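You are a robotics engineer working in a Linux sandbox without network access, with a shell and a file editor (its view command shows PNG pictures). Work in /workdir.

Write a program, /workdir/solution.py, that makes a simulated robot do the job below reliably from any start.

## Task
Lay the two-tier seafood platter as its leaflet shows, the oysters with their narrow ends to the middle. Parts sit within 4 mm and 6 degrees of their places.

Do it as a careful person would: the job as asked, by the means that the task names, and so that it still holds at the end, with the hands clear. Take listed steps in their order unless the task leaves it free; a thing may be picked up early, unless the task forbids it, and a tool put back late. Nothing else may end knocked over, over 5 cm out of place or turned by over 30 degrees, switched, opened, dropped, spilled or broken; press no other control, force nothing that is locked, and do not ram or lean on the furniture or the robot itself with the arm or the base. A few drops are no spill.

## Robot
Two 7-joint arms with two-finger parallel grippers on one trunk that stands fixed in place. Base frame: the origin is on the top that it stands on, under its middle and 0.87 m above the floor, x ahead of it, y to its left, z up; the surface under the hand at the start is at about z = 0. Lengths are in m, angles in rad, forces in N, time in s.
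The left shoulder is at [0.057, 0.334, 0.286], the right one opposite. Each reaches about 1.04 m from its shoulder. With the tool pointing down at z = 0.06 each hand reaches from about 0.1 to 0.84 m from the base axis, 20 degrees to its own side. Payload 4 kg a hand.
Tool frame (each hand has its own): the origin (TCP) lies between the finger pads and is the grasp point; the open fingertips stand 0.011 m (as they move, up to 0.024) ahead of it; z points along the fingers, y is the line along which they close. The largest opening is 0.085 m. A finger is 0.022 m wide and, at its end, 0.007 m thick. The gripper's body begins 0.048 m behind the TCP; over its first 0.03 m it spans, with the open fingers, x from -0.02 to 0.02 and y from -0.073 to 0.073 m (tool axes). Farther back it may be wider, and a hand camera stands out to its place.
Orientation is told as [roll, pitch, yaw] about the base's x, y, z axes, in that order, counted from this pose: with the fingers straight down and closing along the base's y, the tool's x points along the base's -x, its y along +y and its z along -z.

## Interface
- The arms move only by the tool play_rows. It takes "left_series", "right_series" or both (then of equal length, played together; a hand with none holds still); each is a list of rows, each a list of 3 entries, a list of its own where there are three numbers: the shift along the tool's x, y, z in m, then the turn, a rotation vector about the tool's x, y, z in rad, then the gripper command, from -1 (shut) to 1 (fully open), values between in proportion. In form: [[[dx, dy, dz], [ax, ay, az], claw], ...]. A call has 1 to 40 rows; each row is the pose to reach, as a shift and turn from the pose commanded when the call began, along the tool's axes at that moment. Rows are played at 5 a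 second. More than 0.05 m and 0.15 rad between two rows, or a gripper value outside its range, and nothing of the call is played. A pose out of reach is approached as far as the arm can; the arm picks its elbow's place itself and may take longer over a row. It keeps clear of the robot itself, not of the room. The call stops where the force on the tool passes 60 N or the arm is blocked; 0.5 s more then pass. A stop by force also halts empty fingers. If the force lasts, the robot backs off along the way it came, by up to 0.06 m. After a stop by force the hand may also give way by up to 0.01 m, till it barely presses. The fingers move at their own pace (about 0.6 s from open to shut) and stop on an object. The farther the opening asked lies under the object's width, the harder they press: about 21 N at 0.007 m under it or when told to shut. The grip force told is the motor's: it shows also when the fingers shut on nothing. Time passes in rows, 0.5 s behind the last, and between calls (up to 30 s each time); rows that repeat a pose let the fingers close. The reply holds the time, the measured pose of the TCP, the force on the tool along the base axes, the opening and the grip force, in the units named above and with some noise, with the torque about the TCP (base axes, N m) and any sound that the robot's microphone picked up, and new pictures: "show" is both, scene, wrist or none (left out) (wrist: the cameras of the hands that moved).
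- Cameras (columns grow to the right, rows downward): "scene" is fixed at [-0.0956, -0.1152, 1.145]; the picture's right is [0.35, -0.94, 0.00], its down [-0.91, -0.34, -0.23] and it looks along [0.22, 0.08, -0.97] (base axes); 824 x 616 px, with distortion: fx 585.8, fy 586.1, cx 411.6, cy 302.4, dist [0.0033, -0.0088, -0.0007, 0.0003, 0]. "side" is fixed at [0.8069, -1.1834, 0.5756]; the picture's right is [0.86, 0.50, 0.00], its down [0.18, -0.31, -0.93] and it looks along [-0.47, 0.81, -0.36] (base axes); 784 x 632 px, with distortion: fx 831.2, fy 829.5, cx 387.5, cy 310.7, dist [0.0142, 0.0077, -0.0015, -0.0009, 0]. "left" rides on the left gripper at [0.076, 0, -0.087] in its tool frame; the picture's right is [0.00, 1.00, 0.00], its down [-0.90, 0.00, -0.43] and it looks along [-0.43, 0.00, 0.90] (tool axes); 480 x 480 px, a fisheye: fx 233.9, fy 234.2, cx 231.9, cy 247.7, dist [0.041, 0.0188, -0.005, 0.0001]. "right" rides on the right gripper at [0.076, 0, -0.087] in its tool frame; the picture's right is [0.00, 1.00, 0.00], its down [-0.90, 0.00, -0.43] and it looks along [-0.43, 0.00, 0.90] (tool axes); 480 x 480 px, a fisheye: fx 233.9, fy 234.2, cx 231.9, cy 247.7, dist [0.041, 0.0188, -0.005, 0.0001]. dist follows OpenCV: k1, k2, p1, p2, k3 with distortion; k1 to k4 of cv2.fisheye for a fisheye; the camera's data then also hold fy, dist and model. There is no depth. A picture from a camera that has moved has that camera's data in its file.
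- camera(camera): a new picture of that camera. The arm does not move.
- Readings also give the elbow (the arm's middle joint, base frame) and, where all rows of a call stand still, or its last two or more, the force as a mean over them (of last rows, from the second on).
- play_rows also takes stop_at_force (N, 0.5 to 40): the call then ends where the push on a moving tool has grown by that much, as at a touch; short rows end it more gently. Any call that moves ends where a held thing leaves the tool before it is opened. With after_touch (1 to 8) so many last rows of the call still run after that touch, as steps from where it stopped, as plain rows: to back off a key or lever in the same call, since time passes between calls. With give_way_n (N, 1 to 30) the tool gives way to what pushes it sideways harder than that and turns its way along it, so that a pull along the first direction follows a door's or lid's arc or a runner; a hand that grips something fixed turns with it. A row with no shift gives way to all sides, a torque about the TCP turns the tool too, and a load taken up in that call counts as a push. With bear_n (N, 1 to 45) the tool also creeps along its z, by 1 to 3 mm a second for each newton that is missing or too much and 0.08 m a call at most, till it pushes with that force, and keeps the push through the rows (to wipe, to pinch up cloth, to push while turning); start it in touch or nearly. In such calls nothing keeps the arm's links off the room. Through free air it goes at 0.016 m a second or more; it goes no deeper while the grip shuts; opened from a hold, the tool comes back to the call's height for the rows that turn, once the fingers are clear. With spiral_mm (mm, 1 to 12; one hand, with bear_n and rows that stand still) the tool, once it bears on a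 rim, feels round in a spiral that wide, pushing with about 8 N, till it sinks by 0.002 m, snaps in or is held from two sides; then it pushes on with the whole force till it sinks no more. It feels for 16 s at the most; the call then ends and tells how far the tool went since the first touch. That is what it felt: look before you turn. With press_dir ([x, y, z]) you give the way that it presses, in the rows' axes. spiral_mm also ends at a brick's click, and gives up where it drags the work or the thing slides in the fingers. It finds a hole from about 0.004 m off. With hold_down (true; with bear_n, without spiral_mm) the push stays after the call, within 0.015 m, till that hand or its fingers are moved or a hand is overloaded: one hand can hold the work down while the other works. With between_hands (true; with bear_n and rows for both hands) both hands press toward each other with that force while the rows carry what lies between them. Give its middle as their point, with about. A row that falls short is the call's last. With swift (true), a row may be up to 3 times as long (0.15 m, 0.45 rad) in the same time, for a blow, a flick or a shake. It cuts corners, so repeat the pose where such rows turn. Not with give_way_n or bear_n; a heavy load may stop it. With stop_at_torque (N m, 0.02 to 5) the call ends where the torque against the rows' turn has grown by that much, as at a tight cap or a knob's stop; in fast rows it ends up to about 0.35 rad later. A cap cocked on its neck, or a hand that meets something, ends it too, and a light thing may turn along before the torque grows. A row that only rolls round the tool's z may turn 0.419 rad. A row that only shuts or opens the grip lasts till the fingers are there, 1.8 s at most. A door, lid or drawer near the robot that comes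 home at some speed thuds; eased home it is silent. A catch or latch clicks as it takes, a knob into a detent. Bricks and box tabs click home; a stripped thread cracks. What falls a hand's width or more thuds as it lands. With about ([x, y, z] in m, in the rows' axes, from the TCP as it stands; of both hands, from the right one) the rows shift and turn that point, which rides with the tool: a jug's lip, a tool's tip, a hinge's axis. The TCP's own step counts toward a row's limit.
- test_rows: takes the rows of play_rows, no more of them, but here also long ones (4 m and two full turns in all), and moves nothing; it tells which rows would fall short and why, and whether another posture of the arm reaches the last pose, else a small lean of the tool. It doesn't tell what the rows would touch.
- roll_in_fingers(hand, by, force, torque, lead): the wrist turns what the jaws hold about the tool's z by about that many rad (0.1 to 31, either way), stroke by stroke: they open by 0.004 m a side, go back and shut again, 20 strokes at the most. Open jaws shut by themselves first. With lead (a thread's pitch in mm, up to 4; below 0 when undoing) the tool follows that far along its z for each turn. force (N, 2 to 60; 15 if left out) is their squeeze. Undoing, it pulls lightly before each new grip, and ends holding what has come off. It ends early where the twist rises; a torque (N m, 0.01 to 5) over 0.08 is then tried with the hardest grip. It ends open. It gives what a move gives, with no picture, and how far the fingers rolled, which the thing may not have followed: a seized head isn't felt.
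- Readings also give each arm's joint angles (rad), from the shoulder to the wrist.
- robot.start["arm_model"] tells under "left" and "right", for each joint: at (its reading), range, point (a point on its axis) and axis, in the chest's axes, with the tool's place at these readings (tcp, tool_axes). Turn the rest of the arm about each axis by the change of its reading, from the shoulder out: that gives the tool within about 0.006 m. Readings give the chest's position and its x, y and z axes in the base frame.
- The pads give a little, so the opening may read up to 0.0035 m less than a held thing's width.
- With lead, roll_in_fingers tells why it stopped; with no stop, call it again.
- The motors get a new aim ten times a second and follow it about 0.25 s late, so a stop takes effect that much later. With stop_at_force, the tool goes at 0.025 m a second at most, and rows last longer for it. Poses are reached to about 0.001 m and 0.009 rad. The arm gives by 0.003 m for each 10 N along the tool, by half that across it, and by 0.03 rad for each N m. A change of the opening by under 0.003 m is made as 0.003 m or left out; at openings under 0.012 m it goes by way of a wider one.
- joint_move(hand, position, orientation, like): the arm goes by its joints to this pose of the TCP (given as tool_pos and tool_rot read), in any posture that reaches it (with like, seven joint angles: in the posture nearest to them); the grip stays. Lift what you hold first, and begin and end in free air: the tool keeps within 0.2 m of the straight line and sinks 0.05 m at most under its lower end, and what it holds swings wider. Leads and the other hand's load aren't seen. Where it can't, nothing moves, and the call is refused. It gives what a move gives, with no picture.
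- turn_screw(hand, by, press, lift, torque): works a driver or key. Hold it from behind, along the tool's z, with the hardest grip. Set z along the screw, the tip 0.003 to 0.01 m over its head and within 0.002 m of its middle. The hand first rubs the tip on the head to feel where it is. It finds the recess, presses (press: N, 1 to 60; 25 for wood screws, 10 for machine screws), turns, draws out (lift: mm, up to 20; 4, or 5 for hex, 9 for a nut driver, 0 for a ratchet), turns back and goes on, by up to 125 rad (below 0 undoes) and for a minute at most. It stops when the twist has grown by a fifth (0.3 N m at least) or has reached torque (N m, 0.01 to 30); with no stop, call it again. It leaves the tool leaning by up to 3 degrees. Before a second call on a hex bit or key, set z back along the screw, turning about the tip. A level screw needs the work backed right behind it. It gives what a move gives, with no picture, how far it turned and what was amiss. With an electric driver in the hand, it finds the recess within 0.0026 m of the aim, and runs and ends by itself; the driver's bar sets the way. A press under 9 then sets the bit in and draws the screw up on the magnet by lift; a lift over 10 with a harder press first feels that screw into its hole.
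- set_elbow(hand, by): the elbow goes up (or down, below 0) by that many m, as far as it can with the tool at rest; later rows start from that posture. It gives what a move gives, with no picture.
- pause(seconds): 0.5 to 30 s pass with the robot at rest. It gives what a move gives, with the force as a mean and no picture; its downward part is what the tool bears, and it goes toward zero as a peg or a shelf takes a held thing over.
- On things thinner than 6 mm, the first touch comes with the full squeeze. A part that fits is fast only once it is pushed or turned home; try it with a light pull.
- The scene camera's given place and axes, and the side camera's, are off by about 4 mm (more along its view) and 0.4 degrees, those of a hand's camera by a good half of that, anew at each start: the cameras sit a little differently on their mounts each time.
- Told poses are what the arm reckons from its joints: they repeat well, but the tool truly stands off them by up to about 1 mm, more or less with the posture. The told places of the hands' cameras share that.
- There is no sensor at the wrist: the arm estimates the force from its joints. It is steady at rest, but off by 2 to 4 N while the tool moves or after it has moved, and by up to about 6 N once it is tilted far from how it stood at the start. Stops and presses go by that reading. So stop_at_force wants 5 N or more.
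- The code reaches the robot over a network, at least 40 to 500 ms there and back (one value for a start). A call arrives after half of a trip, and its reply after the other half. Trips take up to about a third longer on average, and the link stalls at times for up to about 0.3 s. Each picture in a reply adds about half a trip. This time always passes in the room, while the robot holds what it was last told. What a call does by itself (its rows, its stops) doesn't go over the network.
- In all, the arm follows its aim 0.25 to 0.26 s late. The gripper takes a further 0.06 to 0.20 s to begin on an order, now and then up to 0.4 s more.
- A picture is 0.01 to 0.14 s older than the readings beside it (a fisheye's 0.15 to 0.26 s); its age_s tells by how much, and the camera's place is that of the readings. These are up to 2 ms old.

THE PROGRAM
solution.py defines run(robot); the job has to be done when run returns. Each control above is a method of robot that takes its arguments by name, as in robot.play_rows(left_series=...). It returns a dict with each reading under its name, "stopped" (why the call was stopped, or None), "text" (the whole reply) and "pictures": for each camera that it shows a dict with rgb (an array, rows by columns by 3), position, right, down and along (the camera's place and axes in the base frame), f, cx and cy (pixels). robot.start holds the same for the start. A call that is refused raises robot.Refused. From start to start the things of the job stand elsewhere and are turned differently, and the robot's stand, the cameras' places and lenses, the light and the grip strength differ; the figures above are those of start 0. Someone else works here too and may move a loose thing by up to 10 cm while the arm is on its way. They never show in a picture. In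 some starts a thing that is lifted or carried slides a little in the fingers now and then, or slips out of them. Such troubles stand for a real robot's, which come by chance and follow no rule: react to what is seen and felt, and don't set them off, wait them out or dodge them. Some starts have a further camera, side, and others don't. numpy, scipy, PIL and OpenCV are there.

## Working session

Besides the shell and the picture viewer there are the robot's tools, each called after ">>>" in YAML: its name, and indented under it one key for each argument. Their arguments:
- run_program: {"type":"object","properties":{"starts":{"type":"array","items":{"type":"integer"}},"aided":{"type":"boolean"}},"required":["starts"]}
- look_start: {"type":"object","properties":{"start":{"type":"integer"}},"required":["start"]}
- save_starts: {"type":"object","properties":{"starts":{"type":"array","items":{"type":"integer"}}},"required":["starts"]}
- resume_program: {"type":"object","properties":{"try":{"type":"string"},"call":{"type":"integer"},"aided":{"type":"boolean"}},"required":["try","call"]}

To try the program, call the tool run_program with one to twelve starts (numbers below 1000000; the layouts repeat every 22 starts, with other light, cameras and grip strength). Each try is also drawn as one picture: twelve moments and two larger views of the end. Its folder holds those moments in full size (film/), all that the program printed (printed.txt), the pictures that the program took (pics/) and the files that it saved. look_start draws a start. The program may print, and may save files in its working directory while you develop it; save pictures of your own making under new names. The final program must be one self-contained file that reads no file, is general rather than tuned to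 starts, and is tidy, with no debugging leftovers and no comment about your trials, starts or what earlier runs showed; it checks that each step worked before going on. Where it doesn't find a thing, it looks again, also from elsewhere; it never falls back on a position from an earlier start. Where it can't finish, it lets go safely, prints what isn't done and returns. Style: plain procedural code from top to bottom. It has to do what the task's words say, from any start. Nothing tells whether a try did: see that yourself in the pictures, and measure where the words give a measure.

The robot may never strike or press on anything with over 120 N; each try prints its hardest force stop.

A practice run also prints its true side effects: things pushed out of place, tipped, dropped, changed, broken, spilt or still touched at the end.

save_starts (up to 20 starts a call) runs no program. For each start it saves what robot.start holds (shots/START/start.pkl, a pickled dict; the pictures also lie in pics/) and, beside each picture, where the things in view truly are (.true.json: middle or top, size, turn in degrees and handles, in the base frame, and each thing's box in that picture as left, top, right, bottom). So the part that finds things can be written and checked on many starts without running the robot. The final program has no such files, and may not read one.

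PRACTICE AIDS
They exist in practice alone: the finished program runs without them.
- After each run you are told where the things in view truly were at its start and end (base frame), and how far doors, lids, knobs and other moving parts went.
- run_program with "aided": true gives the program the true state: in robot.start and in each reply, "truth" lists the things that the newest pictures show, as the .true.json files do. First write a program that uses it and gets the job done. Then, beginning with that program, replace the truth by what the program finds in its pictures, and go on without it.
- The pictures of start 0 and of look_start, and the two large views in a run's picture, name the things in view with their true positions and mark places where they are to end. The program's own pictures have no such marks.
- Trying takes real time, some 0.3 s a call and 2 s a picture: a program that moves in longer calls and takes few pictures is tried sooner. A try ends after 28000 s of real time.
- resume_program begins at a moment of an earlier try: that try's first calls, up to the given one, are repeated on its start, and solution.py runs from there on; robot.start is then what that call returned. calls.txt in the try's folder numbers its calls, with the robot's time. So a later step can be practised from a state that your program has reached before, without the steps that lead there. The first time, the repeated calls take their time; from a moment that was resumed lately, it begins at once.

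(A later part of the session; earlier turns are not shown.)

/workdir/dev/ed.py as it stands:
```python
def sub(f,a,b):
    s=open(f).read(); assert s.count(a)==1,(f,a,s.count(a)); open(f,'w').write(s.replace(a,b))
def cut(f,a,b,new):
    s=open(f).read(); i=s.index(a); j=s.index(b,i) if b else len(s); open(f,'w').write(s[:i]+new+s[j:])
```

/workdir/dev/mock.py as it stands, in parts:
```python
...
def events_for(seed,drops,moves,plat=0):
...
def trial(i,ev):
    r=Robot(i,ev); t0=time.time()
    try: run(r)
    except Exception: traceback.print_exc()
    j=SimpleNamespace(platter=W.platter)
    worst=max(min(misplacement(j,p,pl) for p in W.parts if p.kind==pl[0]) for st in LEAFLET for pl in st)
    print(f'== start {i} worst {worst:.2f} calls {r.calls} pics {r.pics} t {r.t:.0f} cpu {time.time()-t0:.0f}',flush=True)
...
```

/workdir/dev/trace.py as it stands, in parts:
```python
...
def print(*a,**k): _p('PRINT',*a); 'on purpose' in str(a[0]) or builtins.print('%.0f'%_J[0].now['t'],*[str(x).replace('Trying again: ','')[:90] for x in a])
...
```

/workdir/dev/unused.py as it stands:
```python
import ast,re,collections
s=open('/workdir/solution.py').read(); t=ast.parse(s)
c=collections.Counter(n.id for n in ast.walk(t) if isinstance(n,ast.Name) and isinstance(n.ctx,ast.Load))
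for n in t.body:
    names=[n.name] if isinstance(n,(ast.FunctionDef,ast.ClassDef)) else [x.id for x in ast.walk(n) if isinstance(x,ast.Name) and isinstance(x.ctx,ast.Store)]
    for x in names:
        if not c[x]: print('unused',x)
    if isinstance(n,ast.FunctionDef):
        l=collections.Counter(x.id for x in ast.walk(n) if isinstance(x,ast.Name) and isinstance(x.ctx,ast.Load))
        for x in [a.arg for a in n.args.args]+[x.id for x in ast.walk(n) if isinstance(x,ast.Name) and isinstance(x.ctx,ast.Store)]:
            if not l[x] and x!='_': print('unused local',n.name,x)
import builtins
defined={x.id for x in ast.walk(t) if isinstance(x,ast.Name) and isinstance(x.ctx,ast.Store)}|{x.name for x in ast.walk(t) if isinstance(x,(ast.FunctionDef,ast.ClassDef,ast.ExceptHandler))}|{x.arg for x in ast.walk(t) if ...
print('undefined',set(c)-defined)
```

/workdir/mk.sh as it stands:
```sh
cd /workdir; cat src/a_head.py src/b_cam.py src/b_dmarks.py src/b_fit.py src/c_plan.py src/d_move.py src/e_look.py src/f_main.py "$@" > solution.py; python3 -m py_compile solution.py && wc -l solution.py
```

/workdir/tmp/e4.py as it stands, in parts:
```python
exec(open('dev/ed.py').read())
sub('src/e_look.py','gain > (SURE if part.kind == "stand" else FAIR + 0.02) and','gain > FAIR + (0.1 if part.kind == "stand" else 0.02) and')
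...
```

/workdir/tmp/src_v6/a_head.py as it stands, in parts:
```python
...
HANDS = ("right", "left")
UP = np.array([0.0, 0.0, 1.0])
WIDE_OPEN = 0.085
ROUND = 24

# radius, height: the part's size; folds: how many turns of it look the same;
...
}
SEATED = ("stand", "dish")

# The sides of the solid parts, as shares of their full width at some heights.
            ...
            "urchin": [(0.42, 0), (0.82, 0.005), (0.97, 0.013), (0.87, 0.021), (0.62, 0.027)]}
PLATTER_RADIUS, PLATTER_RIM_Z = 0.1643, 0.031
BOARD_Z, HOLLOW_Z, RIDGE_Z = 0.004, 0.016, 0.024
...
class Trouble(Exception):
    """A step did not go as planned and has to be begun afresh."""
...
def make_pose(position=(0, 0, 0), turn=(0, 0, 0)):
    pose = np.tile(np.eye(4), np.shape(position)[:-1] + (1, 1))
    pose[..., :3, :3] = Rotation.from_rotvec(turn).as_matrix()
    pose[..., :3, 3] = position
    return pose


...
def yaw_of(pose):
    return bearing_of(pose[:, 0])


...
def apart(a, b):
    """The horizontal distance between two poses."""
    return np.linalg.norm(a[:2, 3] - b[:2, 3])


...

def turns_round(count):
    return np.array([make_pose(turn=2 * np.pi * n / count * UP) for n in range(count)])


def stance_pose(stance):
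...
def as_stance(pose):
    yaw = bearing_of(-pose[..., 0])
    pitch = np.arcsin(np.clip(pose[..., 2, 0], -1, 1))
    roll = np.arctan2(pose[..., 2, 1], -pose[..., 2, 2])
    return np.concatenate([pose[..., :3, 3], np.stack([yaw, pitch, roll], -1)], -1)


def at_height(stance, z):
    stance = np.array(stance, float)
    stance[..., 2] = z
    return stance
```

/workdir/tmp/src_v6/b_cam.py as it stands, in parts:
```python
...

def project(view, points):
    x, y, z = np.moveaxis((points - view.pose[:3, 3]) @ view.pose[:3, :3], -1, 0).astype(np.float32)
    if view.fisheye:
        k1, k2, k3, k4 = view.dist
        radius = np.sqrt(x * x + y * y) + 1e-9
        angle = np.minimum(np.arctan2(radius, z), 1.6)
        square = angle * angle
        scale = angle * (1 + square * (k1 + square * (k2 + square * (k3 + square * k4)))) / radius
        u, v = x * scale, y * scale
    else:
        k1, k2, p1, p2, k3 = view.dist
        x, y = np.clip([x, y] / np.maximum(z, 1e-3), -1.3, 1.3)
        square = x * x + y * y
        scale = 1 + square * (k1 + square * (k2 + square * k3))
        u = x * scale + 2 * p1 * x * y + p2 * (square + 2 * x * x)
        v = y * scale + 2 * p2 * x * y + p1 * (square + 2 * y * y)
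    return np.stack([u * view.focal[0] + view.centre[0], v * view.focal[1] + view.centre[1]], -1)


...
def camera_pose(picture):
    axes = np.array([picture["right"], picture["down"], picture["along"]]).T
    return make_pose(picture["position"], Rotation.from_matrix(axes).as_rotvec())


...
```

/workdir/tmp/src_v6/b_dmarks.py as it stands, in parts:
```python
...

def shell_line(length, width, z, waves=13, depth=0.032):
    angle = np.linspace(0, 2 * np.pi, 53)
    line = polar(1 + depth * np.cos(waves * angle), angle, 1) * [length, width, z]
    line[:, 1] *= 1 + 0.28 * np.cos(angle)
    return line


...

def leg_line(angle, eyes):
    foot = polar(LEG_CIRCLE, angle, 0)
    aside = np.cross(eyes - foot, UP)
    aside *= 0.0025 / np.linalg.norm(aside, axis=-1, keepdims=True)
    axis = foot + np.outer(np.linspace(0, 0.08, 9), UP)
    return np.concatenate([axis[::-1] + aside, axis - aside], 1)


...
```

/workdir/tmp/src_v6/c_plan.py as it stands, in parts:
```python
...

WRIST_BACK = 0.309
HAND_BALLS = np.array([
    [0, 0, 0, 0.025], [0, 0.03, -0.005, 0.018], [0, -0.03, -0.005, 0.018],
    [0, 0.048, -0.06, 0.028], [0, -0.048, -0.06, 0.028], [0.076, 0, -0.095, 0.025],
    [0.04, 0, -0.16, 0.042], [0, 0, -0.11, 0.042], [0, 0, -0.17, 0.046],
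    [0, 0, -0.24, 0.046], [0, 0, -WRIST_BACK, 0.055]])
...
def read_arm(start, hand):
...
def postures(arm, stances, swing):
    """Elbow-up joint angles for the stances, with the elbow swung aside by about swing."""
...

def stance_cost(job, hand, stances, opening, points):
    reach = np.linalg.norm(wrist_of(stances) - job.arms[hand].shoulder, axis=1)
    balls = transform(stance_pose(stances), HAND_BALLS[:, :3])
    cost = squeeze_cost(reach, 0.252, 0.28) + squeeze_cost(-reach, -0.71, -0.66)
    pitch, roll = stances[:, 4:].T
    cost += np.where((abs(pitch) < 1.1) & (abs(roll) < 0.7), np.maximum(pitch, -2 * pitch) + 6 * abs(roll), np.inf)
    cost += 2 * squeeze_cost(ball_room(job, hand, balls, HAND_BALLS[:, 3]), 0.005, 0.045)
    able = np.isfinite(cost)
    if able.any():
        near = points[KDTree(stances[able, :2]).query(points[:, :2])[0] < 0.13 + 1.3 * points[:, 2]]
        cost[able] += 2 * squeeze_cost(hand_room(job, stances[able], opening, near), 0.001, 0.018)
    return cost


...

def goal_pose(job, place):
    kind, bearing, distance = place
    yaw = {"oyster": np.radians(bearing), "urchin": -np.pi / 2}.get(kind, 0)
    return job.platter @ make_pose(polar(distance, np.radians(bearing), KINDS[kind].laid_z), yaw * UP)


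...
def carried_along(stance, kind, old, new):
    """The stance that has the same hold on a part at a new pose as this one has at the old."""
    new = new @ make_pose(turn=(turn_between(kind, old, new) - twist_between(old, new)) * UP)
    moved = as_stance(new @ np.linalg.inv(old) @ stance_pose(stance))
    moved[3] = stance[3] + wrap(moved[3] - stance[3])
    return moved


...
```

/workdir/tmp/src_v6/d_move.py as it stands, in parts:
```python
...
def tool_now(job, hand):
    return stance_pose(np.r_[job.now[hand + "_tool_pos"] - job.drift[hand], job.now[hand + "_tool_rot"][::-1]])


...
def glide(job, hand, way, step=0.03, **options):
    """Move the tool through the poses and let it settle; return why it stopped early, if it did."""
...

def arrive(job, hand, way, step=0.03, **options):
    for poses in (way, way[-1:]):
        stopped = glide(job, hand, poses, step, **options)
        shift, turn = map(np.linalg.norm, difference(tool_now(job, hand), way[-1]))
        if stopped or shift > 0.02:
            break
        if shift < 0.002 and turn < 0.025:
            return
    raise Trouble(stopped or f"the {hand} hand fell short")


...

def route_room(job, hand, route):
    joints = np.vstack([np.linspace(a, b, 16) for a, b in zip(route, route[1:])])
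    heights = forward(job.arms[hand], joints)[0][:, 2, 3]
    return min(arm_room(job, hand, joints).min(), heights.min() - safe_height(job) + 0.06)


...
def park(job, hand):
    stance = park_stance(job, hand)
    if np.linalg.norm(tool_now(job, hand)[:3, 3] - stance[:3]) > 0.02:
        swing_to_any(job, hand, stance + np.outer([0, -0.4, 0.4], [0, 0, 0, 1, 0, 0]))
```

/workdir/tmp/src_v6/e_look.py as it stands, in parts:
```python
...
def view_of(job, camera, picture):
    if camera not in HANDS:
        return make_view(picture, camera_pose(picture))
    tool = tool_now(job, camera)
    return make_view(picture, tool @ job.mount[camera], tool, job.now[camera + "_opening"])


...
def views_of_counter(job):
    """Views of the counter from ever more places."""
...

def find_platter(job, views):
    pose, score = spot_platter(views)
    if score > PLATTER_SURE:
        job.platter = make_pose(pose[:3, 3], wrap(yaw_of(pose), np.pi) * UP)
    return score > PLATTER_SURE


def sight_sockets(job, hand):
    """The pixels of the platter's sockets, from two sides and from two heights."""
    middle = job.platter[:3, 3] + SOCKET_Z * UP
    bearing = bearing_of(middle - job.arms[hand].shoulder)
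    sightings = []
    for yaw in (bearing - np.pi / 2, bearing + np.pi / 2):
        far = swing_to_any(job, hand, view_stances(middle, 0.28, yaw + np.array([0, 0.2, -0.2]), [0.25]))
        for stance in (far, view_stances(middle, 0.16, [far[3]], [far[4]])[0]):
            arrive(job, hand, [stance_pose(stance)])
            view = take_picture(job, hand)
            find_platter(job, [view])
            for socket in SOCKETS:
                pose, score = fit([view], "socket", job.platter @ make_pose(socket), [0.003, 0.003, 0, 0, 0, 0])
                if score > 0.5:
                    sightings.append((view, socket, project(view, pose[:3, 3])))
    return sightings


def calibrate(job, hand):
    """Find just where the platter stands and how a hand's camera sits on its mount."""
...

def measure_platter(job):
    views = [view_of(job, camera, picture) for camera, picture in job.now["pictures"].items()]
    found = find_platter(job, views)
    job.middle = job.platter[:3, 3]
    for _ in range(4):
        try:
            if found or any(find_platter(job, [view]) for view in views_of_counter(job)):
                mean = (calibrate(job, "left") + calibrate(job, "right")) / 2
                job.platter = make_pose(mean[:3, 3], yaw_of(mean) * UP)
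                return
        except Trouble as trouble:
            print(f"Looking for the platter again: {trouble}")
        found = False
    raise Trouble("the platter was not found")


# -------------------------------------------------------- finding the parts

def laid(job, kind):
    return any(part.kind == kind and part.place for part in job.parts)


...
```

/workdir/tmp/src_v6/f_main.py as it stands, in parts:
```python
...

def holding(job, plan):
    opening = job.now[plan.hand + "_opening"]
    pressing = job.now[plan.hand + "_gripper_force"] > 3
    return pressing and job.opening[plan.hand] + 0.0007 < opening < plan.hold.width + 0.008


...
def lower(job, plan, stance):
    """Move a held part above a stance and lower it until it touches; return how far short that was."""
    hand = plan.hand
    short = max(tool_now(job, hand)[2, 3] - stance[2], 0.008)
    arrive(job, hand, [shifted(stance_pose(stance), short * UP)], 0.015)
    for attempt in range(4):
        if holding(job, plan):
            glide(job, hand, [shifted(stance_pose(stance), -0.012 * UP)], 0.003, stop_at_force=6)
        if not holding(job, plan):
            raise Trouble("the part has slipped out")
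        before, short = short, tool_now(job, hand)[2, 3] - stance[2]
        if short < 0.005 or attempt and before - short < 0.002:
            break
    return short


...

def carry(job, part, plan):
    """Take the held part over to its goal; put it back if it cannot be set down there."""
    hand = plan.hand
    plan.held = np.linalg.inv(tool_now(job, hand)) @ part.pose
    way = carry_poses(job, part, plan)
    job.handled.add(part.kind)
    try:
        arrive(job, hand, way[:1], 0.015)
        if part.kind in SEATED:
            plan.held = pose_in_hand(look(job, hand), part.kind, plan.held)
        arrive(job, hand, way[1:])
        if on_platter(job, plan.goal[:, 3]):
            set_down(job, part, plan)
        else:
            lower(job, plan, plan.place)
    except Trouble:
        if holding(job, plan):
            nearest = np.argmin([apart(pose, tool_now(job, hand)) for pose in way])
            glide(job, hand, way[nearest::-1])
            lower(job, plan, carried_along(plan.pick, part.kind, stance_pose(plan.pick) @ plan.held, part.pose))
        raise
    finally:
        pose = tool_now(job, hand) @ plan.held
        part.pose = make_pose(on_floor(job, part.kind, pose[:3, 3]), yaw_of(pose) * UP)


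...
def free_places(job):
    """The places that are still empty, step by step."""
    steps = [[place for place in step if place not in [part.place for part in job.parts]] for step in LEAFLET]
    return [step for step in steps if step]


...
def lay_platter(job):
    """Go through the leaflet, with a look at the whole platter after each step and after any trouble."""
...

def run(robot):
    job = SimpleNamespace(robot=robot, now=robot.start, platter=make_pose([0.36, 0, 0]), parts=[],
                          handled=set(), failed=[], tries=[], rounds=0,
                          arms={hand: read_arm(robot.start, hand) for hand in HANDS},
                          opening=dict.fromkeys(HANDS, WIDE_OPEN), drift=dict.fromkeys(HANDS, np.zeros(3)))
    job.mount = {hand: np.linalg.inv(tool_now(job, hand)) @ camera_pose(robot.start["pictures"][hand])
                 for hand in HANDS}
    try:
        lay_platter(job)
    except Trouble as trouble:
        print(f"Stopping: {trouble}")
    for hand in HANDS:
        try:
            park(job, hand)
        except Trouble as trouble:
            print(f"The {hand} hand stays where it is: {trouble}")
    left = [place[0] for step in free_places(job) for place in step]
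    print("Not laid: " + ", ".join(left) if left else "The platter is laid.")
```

View /workdir/runs/018_start133/film.png

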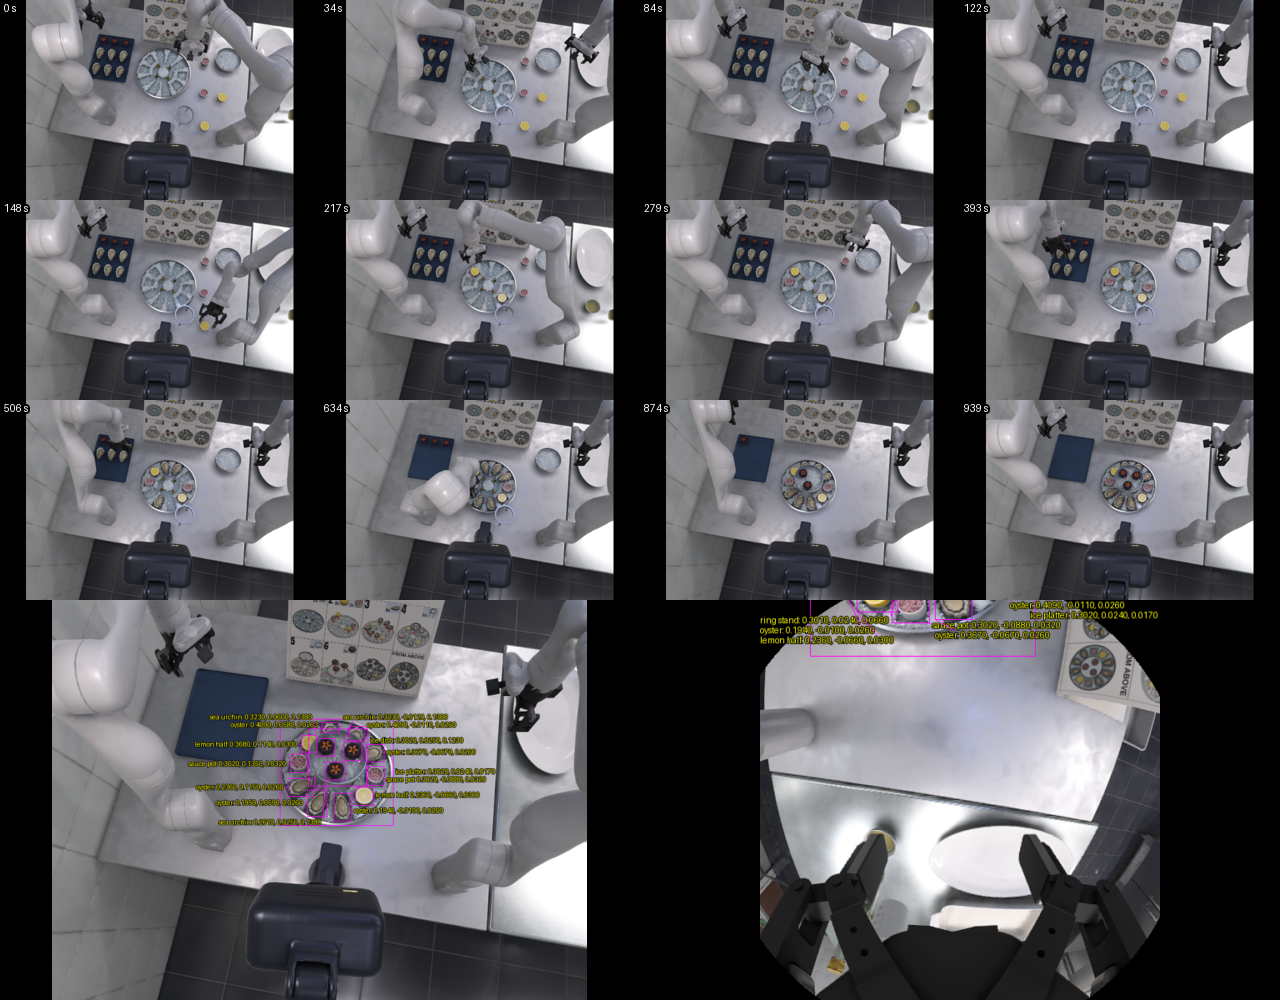

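```bash
cd /workdir && cat > tmp/e5.py <<'EOF'
exec(open('dev/ed.py').read())
cut('src/e_look.py','def measure_platter(job):','# -------------------------------------------------------- finding the parts','''def measure_platter(job):
    """Find the platter, round which the work area lies, and calibrate both hands' cameras on it."""
    if not find_platter(job, [view_of(job, camera, picture) for camera, picture in job.now["pictures"].items()]):
        search_platter(job)
    job.middle = job.platter[:3, 3]
    for _ in range(5):
        try:
            mean = (calibrate(job, "left") + calibrate(job, "right")) / 2
            job.platter = make_pose(mean[:3, 3], yaw_of(mean) * UP)
            return
        except Trouble as trouble:
            print(f"Looking for the platter again: {trouble}")
            search_platter(job)
    raise Trouble("the platter could not be measured")


''')
sub('src/e_look.py','''def find_platter(job, views):
''','''def find_platter(job, views):
    """Take the platter's pose from the views, if they show it; tell whether they do."""
''')
sub('src/e_look.py','''def sight_sockets(job, hand):
''','''def search_platter(job):
    """Look from one place after another until the platter shows."""
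    if not any(find_platter(job, [view]) for _ in range(3) for view in views_of_counter(job)):
        raise Trouble("the platter was not found")


def sight_sockets(job, hand):
''')
sub('src/f_main.py','''        if holding(job, plan):
            nearest = np.argmin([apart(pose, tool_now(job, hand)) for pose in way])
            glide(job, hand, way[nearest::-1])
            lower(job, plan, carried_along(plan.pick, part.kind, stance_pose(plan.pick) @ plan.held, part.pose))
        raise
''','''        if holding(job, plan):
            put_back(job, part, plan, way)
        raise
''')
sub('src/f_main.py','''def carry(job, part, plan):
''','''def put_back(job, part, plan, way):
    """Take a held part back the way it came, as far as the hand gets, and lower it there."""
    hand = plan.hand
    rest = carried_along(plan.pick, part.kind, stance_pose(plan.pick) @ plan.held, part.pose)
    above = stance_pose(at_height(rest, max(way[0][2, 3], rest[2] + 0.01)))
    nearest = np.argmin([apart(pose, tool_now(job, hand)) for pose in way])
    glide(job, hand, [*way[nearest::-1], above])
    lower(job, plan, at_height(as_stance(tool_now(job, hand)), rest[2]))


def carry(job, part, plan):
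''')
cut('src/f_main.py','def run(robot):',None,'''def new_job(robot):
    """All that the program keeps track of while it works."""
    job = SimpleNamespace(
        robot=robot,
        now=robot.start,                                # the latest readings
        arms={hand: read_arm(robot.start, hand) for hand in HANDS},
        opening=dict.fromkeys(HANDS, WIDE_OPEN),        # what the fingers were last told
        drift=dict.fromkeys(HANDS, np.zeros(3)),        # how far each arm's reckoning is off
        mount={},                                       # each camera's pose on its hand
        middle=STRAIGHT_AHEAD,                          # the middle of the work area
        platter=make_pose(STRAIGHT_AHEAD),              # only guides the search until the platter is seen
        parts=[],
        handled=set(),                                  # the kinds of part that have been lifted
        failed=[],                                      # the plans tried since a part was last laid
        tries=[],                                       # a place for each attempt at it
        rounds=0)                                       # counts the searches, so that their views differ
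    for hand in HANDS:
        job.mount[hand] = np.linalg.inv(tool_now(job, hand)) @ camera_pose(robot.start["pictures"][hand])
    return job


def run(robot):
    job = new_job(robot)
    try:
        lay_platter(job)
        print("The platter is laid.")
    except (Trouble, robot.Refused) as trouble:
        undone = [place[0] for step in free_places(job) for place in step] + ["the last check"]
        print(f"Stopping: {trouble}. Not done: {', '.join(undone)}.")
    for hand in HANDS:
        try:
            park(job, hand)
        except (Trouble, robot.Refused) as trouble:
            print(f"The {hand} hand stays where it is: {trouble}")
''')
sub('src/a_head.py','''WIDE_OPEN = 0.085
ROUND = 24
''','''STRAIGHT_AHEAD = np.array([0.36, 0.0, 0.0])
WIDE_OPEN = 0.085
ROUND = 24  # the folds of a part that looks the same at any turn
''')
sub('src/a_head.py','''SEATED = ("stand", "dish")
''','''SEATED = ("stand", "dish")  # the parts that go down into a seat
''')
sub('src/a_head.py','''PLATTER_RADIUS, PLATTER_RIM_Z = ''','''
# The platter with its ice and its sockets for the stand's legs, and the board on which the shellfish wait.
PLATTER_RADIUS, PLATTER_RIM_Z = ''')
sub('src/c_plan.py','''WRIST_BACK = 0.309
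HAND_BALLS''','''# The hand as balls (centre in the tool's frame, radius) and the robot's mast as rods (two ends, radius).
WRIST_BACK = 0.309
HAND_BALLS''')
def doc(f,head,text): sub(f,head+'\n',head+'\n    """'+text+'"""\n')
doc('src/a_head.py','def turns_round(count):','Equal turns about the upright axis, once round.')
doc('src/b_cam.py','def project(view, points):','The pixels at which a view shows the points.')
doc('src/b_dmarks.py','def shell_line(length, width, z, waves=13, depth=0.032):',"A wavy egg-shaped line on an oyster, whose wide end points along x.")
doc('src/b_dmarks.py','def leg_line(angle, eyes):',"The two edges of one of the stand's legs, as each of the eyes sees them.")
doc('src/c_plan.py','def stance_cost(job, hand, stances, opening, points):','How awkward each stance is for a hand, by its reach, its lean and the room round it.')
doc('src/c_plan.py','def goal_pose(job, place):','The pose of a part that lies in a place of the leaflet.')
doc('src/d_move.py','def arrive(job, hand, way, step=0.03, **options):','Move the tool through the poses and make sure that it has reached the last.')
doc('src/d_move.py','def route_room(job, hand, route):','The least free room round an arm that goes by its joints through these postures.')
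doc('src/f_main.py','def holding(job, plan):',"Whether the fingers press on something of about the part's width.")
EOF
python3 tmp/e5.py; sh mk.sh; awk 'length>120{print FILENAME": "FNR": "length}' solution.py; python3 dev/unused.py; grep -n -B3 "^# ----" solution.py | grep -v "^[0-9]*-$" | grep -v "^--" | cut -c1-100
cat > tmp/m2.py <<'EOF'
exec(open('/workdir/dev/mock.py').read().split("if __name__")[0])
_sd=set_down; done=set()
def set_down(job,part,plan):
    if part.kind not in done: done.add(part.kind); raise Trouble('forced '+part.kind)
    return _sd(job,part,plan)
_fp=find_platter; n=[0]
def find_platter(job,views):
    n[0]+=1
    return n[0]>5 and _fp(job,views)
trial(12,events_for(1,0,0))
def find_platter(job,views): return False
trial(3,events_for(1,0,0))
find_platter=_fp
def set_down(job,part,plan):
    if part.kind=='dish': raise Trouble('forced '+part.kind)
    return _sd(job,part,plan)
trial(7,events_for(1,0,0))
EOF
export OMP_NUM_THREADS=1; (timeout 560 python3 tmp/m2.py > tmp/o1.txt 2>&1 &  timeout 560 python3 dev/mock.py 0.03 0.003 39 40 > tmp/o2.txt 2>&1; wait); uniq -c tmp/o1.txt | tail -n 40; tail -n 12 tmp/o2.txt
```

```text
1720 solution.py
unused run
undefined set()
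88-    """A step did not go as planned and has to be begun afresh."""
91:# ---------------------------------------------------------------- geometry
170-    return stance
173:# ----------------------------------------------------------------- cameras
263-    return view
266:# ---------------------------------------------------- what things look like
422-    return make_pose(grid[peaks])[np.argsort(-rough[peaks])[:10 if kind == "oyster" else 4]]
425:# -------------------------------------------------------------- kinematics
495-    return (room * [1, 1, 1, 3, 1, 1, 1]).min(1)
498:# --------------------------------------------------------------- clearance
600-    return room
603:# ---------------------------------------------------------------- planning
840-    return np.array([0.42, job.platter[1, 3] + side, 0.3, np.sign(side), 0, 0])
843:# ------------------------------------------------------------------ motion
956-        swing_to_any(job, hand, stance + np.outer([0, -0.4, 0.4], [0, 0, 0, 1, 0, 0]))
959:# ----------------------------------------------------------------- looking
1042-    return np.stack(np.meshgrid(np.arange(low[0], high[0], step), np.arange(low[1], high[1], st
1045:# ------------------------------------------------------ finding the platter
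1129-    raise Trouble("the platter could not be measured")
1132:# -------------------------------------------------------- finding the parts
1379-            job.parts.remove(part)
1380-        elif misplacement(job, part, part.place) > 0.75:
1381-            part.place = None
1382:# ---------------------------------------------------------------- handling
1552-        part.pose, part.doubtful = pose, False
1555:# ----------------------------------------------------------------- the job
      1 Trying again: forced lemon
      1 Trying again: forced pot
      1 Trying again: forced oyster
      1 Trying again: forced stand
      1 Trying again: forced dish
      1 Trying again: forced urchin
      1 The platter is laid.
      1 == start 12 worst 0.00 calls 528 pics 155 t 1034 cpu 32
      1 Stopping: the platter was not found. Not done: lemon, lemon, pot, pot, oyster, oyster, oyster, oyster, oyster, oyster, stand, dish, urchin, urchin, urchin, the last check.
      1 == start 3 worst 126.35 calls 89 pics 33 t 142 cpu 1
     24 Trying again: forced dish
      1 Trying again: the dish cannot be reached
      3 Trying again: forced dish
      1 Trying again: the dish cannot be reached
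      3 Trying again: forced dish
      1 Trying again: the dish cannot be reached
      1 Stopping: forced dish. Not done: dish, urchin, urchin, urchin, the last check.
      1 == start 7 worst 107.58 calls 1368 pics 383 t 2648 cpu 66
230 ** drop oyster [0.256 0.005 0.016] 0.0
Trying again: the part has slipped out
The platter is laid.
== start 17 worst 0.00 calls 365 pics 114 t 679 cpu 21
The platter is laid.
== start 18 worst 0.00 calls 335 pics 106 t 627 cpu 20
```

```bash
cd /workdir && printf '\n\n' >> src/e_look.py && sed -i '1i # ------------------------------------------------ fitting poses to pictures\n' src/b_fit.py && sh mk.sh && python3 dev/unused.py && grep -n -B4 -A3 "^# --* \(handling\|fitting\)" solution.py | cut -c1-90 && grep -n "open(\|pickle\|truth\|import " solution.py; rm -rf tmp/src_v7 && cp -r src tmp/src_v7 && md5sum solution.py
```

```text
1724 solution.py
unused run
undefined set()
358-            *((feature, 0.6 * weight * shows, top) for feature, weight, top in marks(k
359-            ("free", -0.22 * shows, middle + 0.3 * line)]
360-
361-
362:# ------------------------------------------------ fitting poses to pictures
363-
364-def agreement(view, kind, poses, count=None, tumbled=False):
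365-    """How well a picture shows a thing at each of the poses."""
--
1382-        elif misplacement(job, part, part.place) > 0.75:
1383-            part.place = None
1384-
1385-
1386:# ---------------------------------------------------------------- handling
1387-
1388-def holding(job, plan):
1389-    """Whether the fingers press on something of about the part's width."""
7:from dataclasses import dataclass
8:from types import SimpleNamespace
10:import cv2
11:import numpy as np
12:from scipy.spatial import KDTree
13:from scipy.spatial.transform import Rotation
3a0b0a7175314c1111584dcc72833e37  solution.py
```

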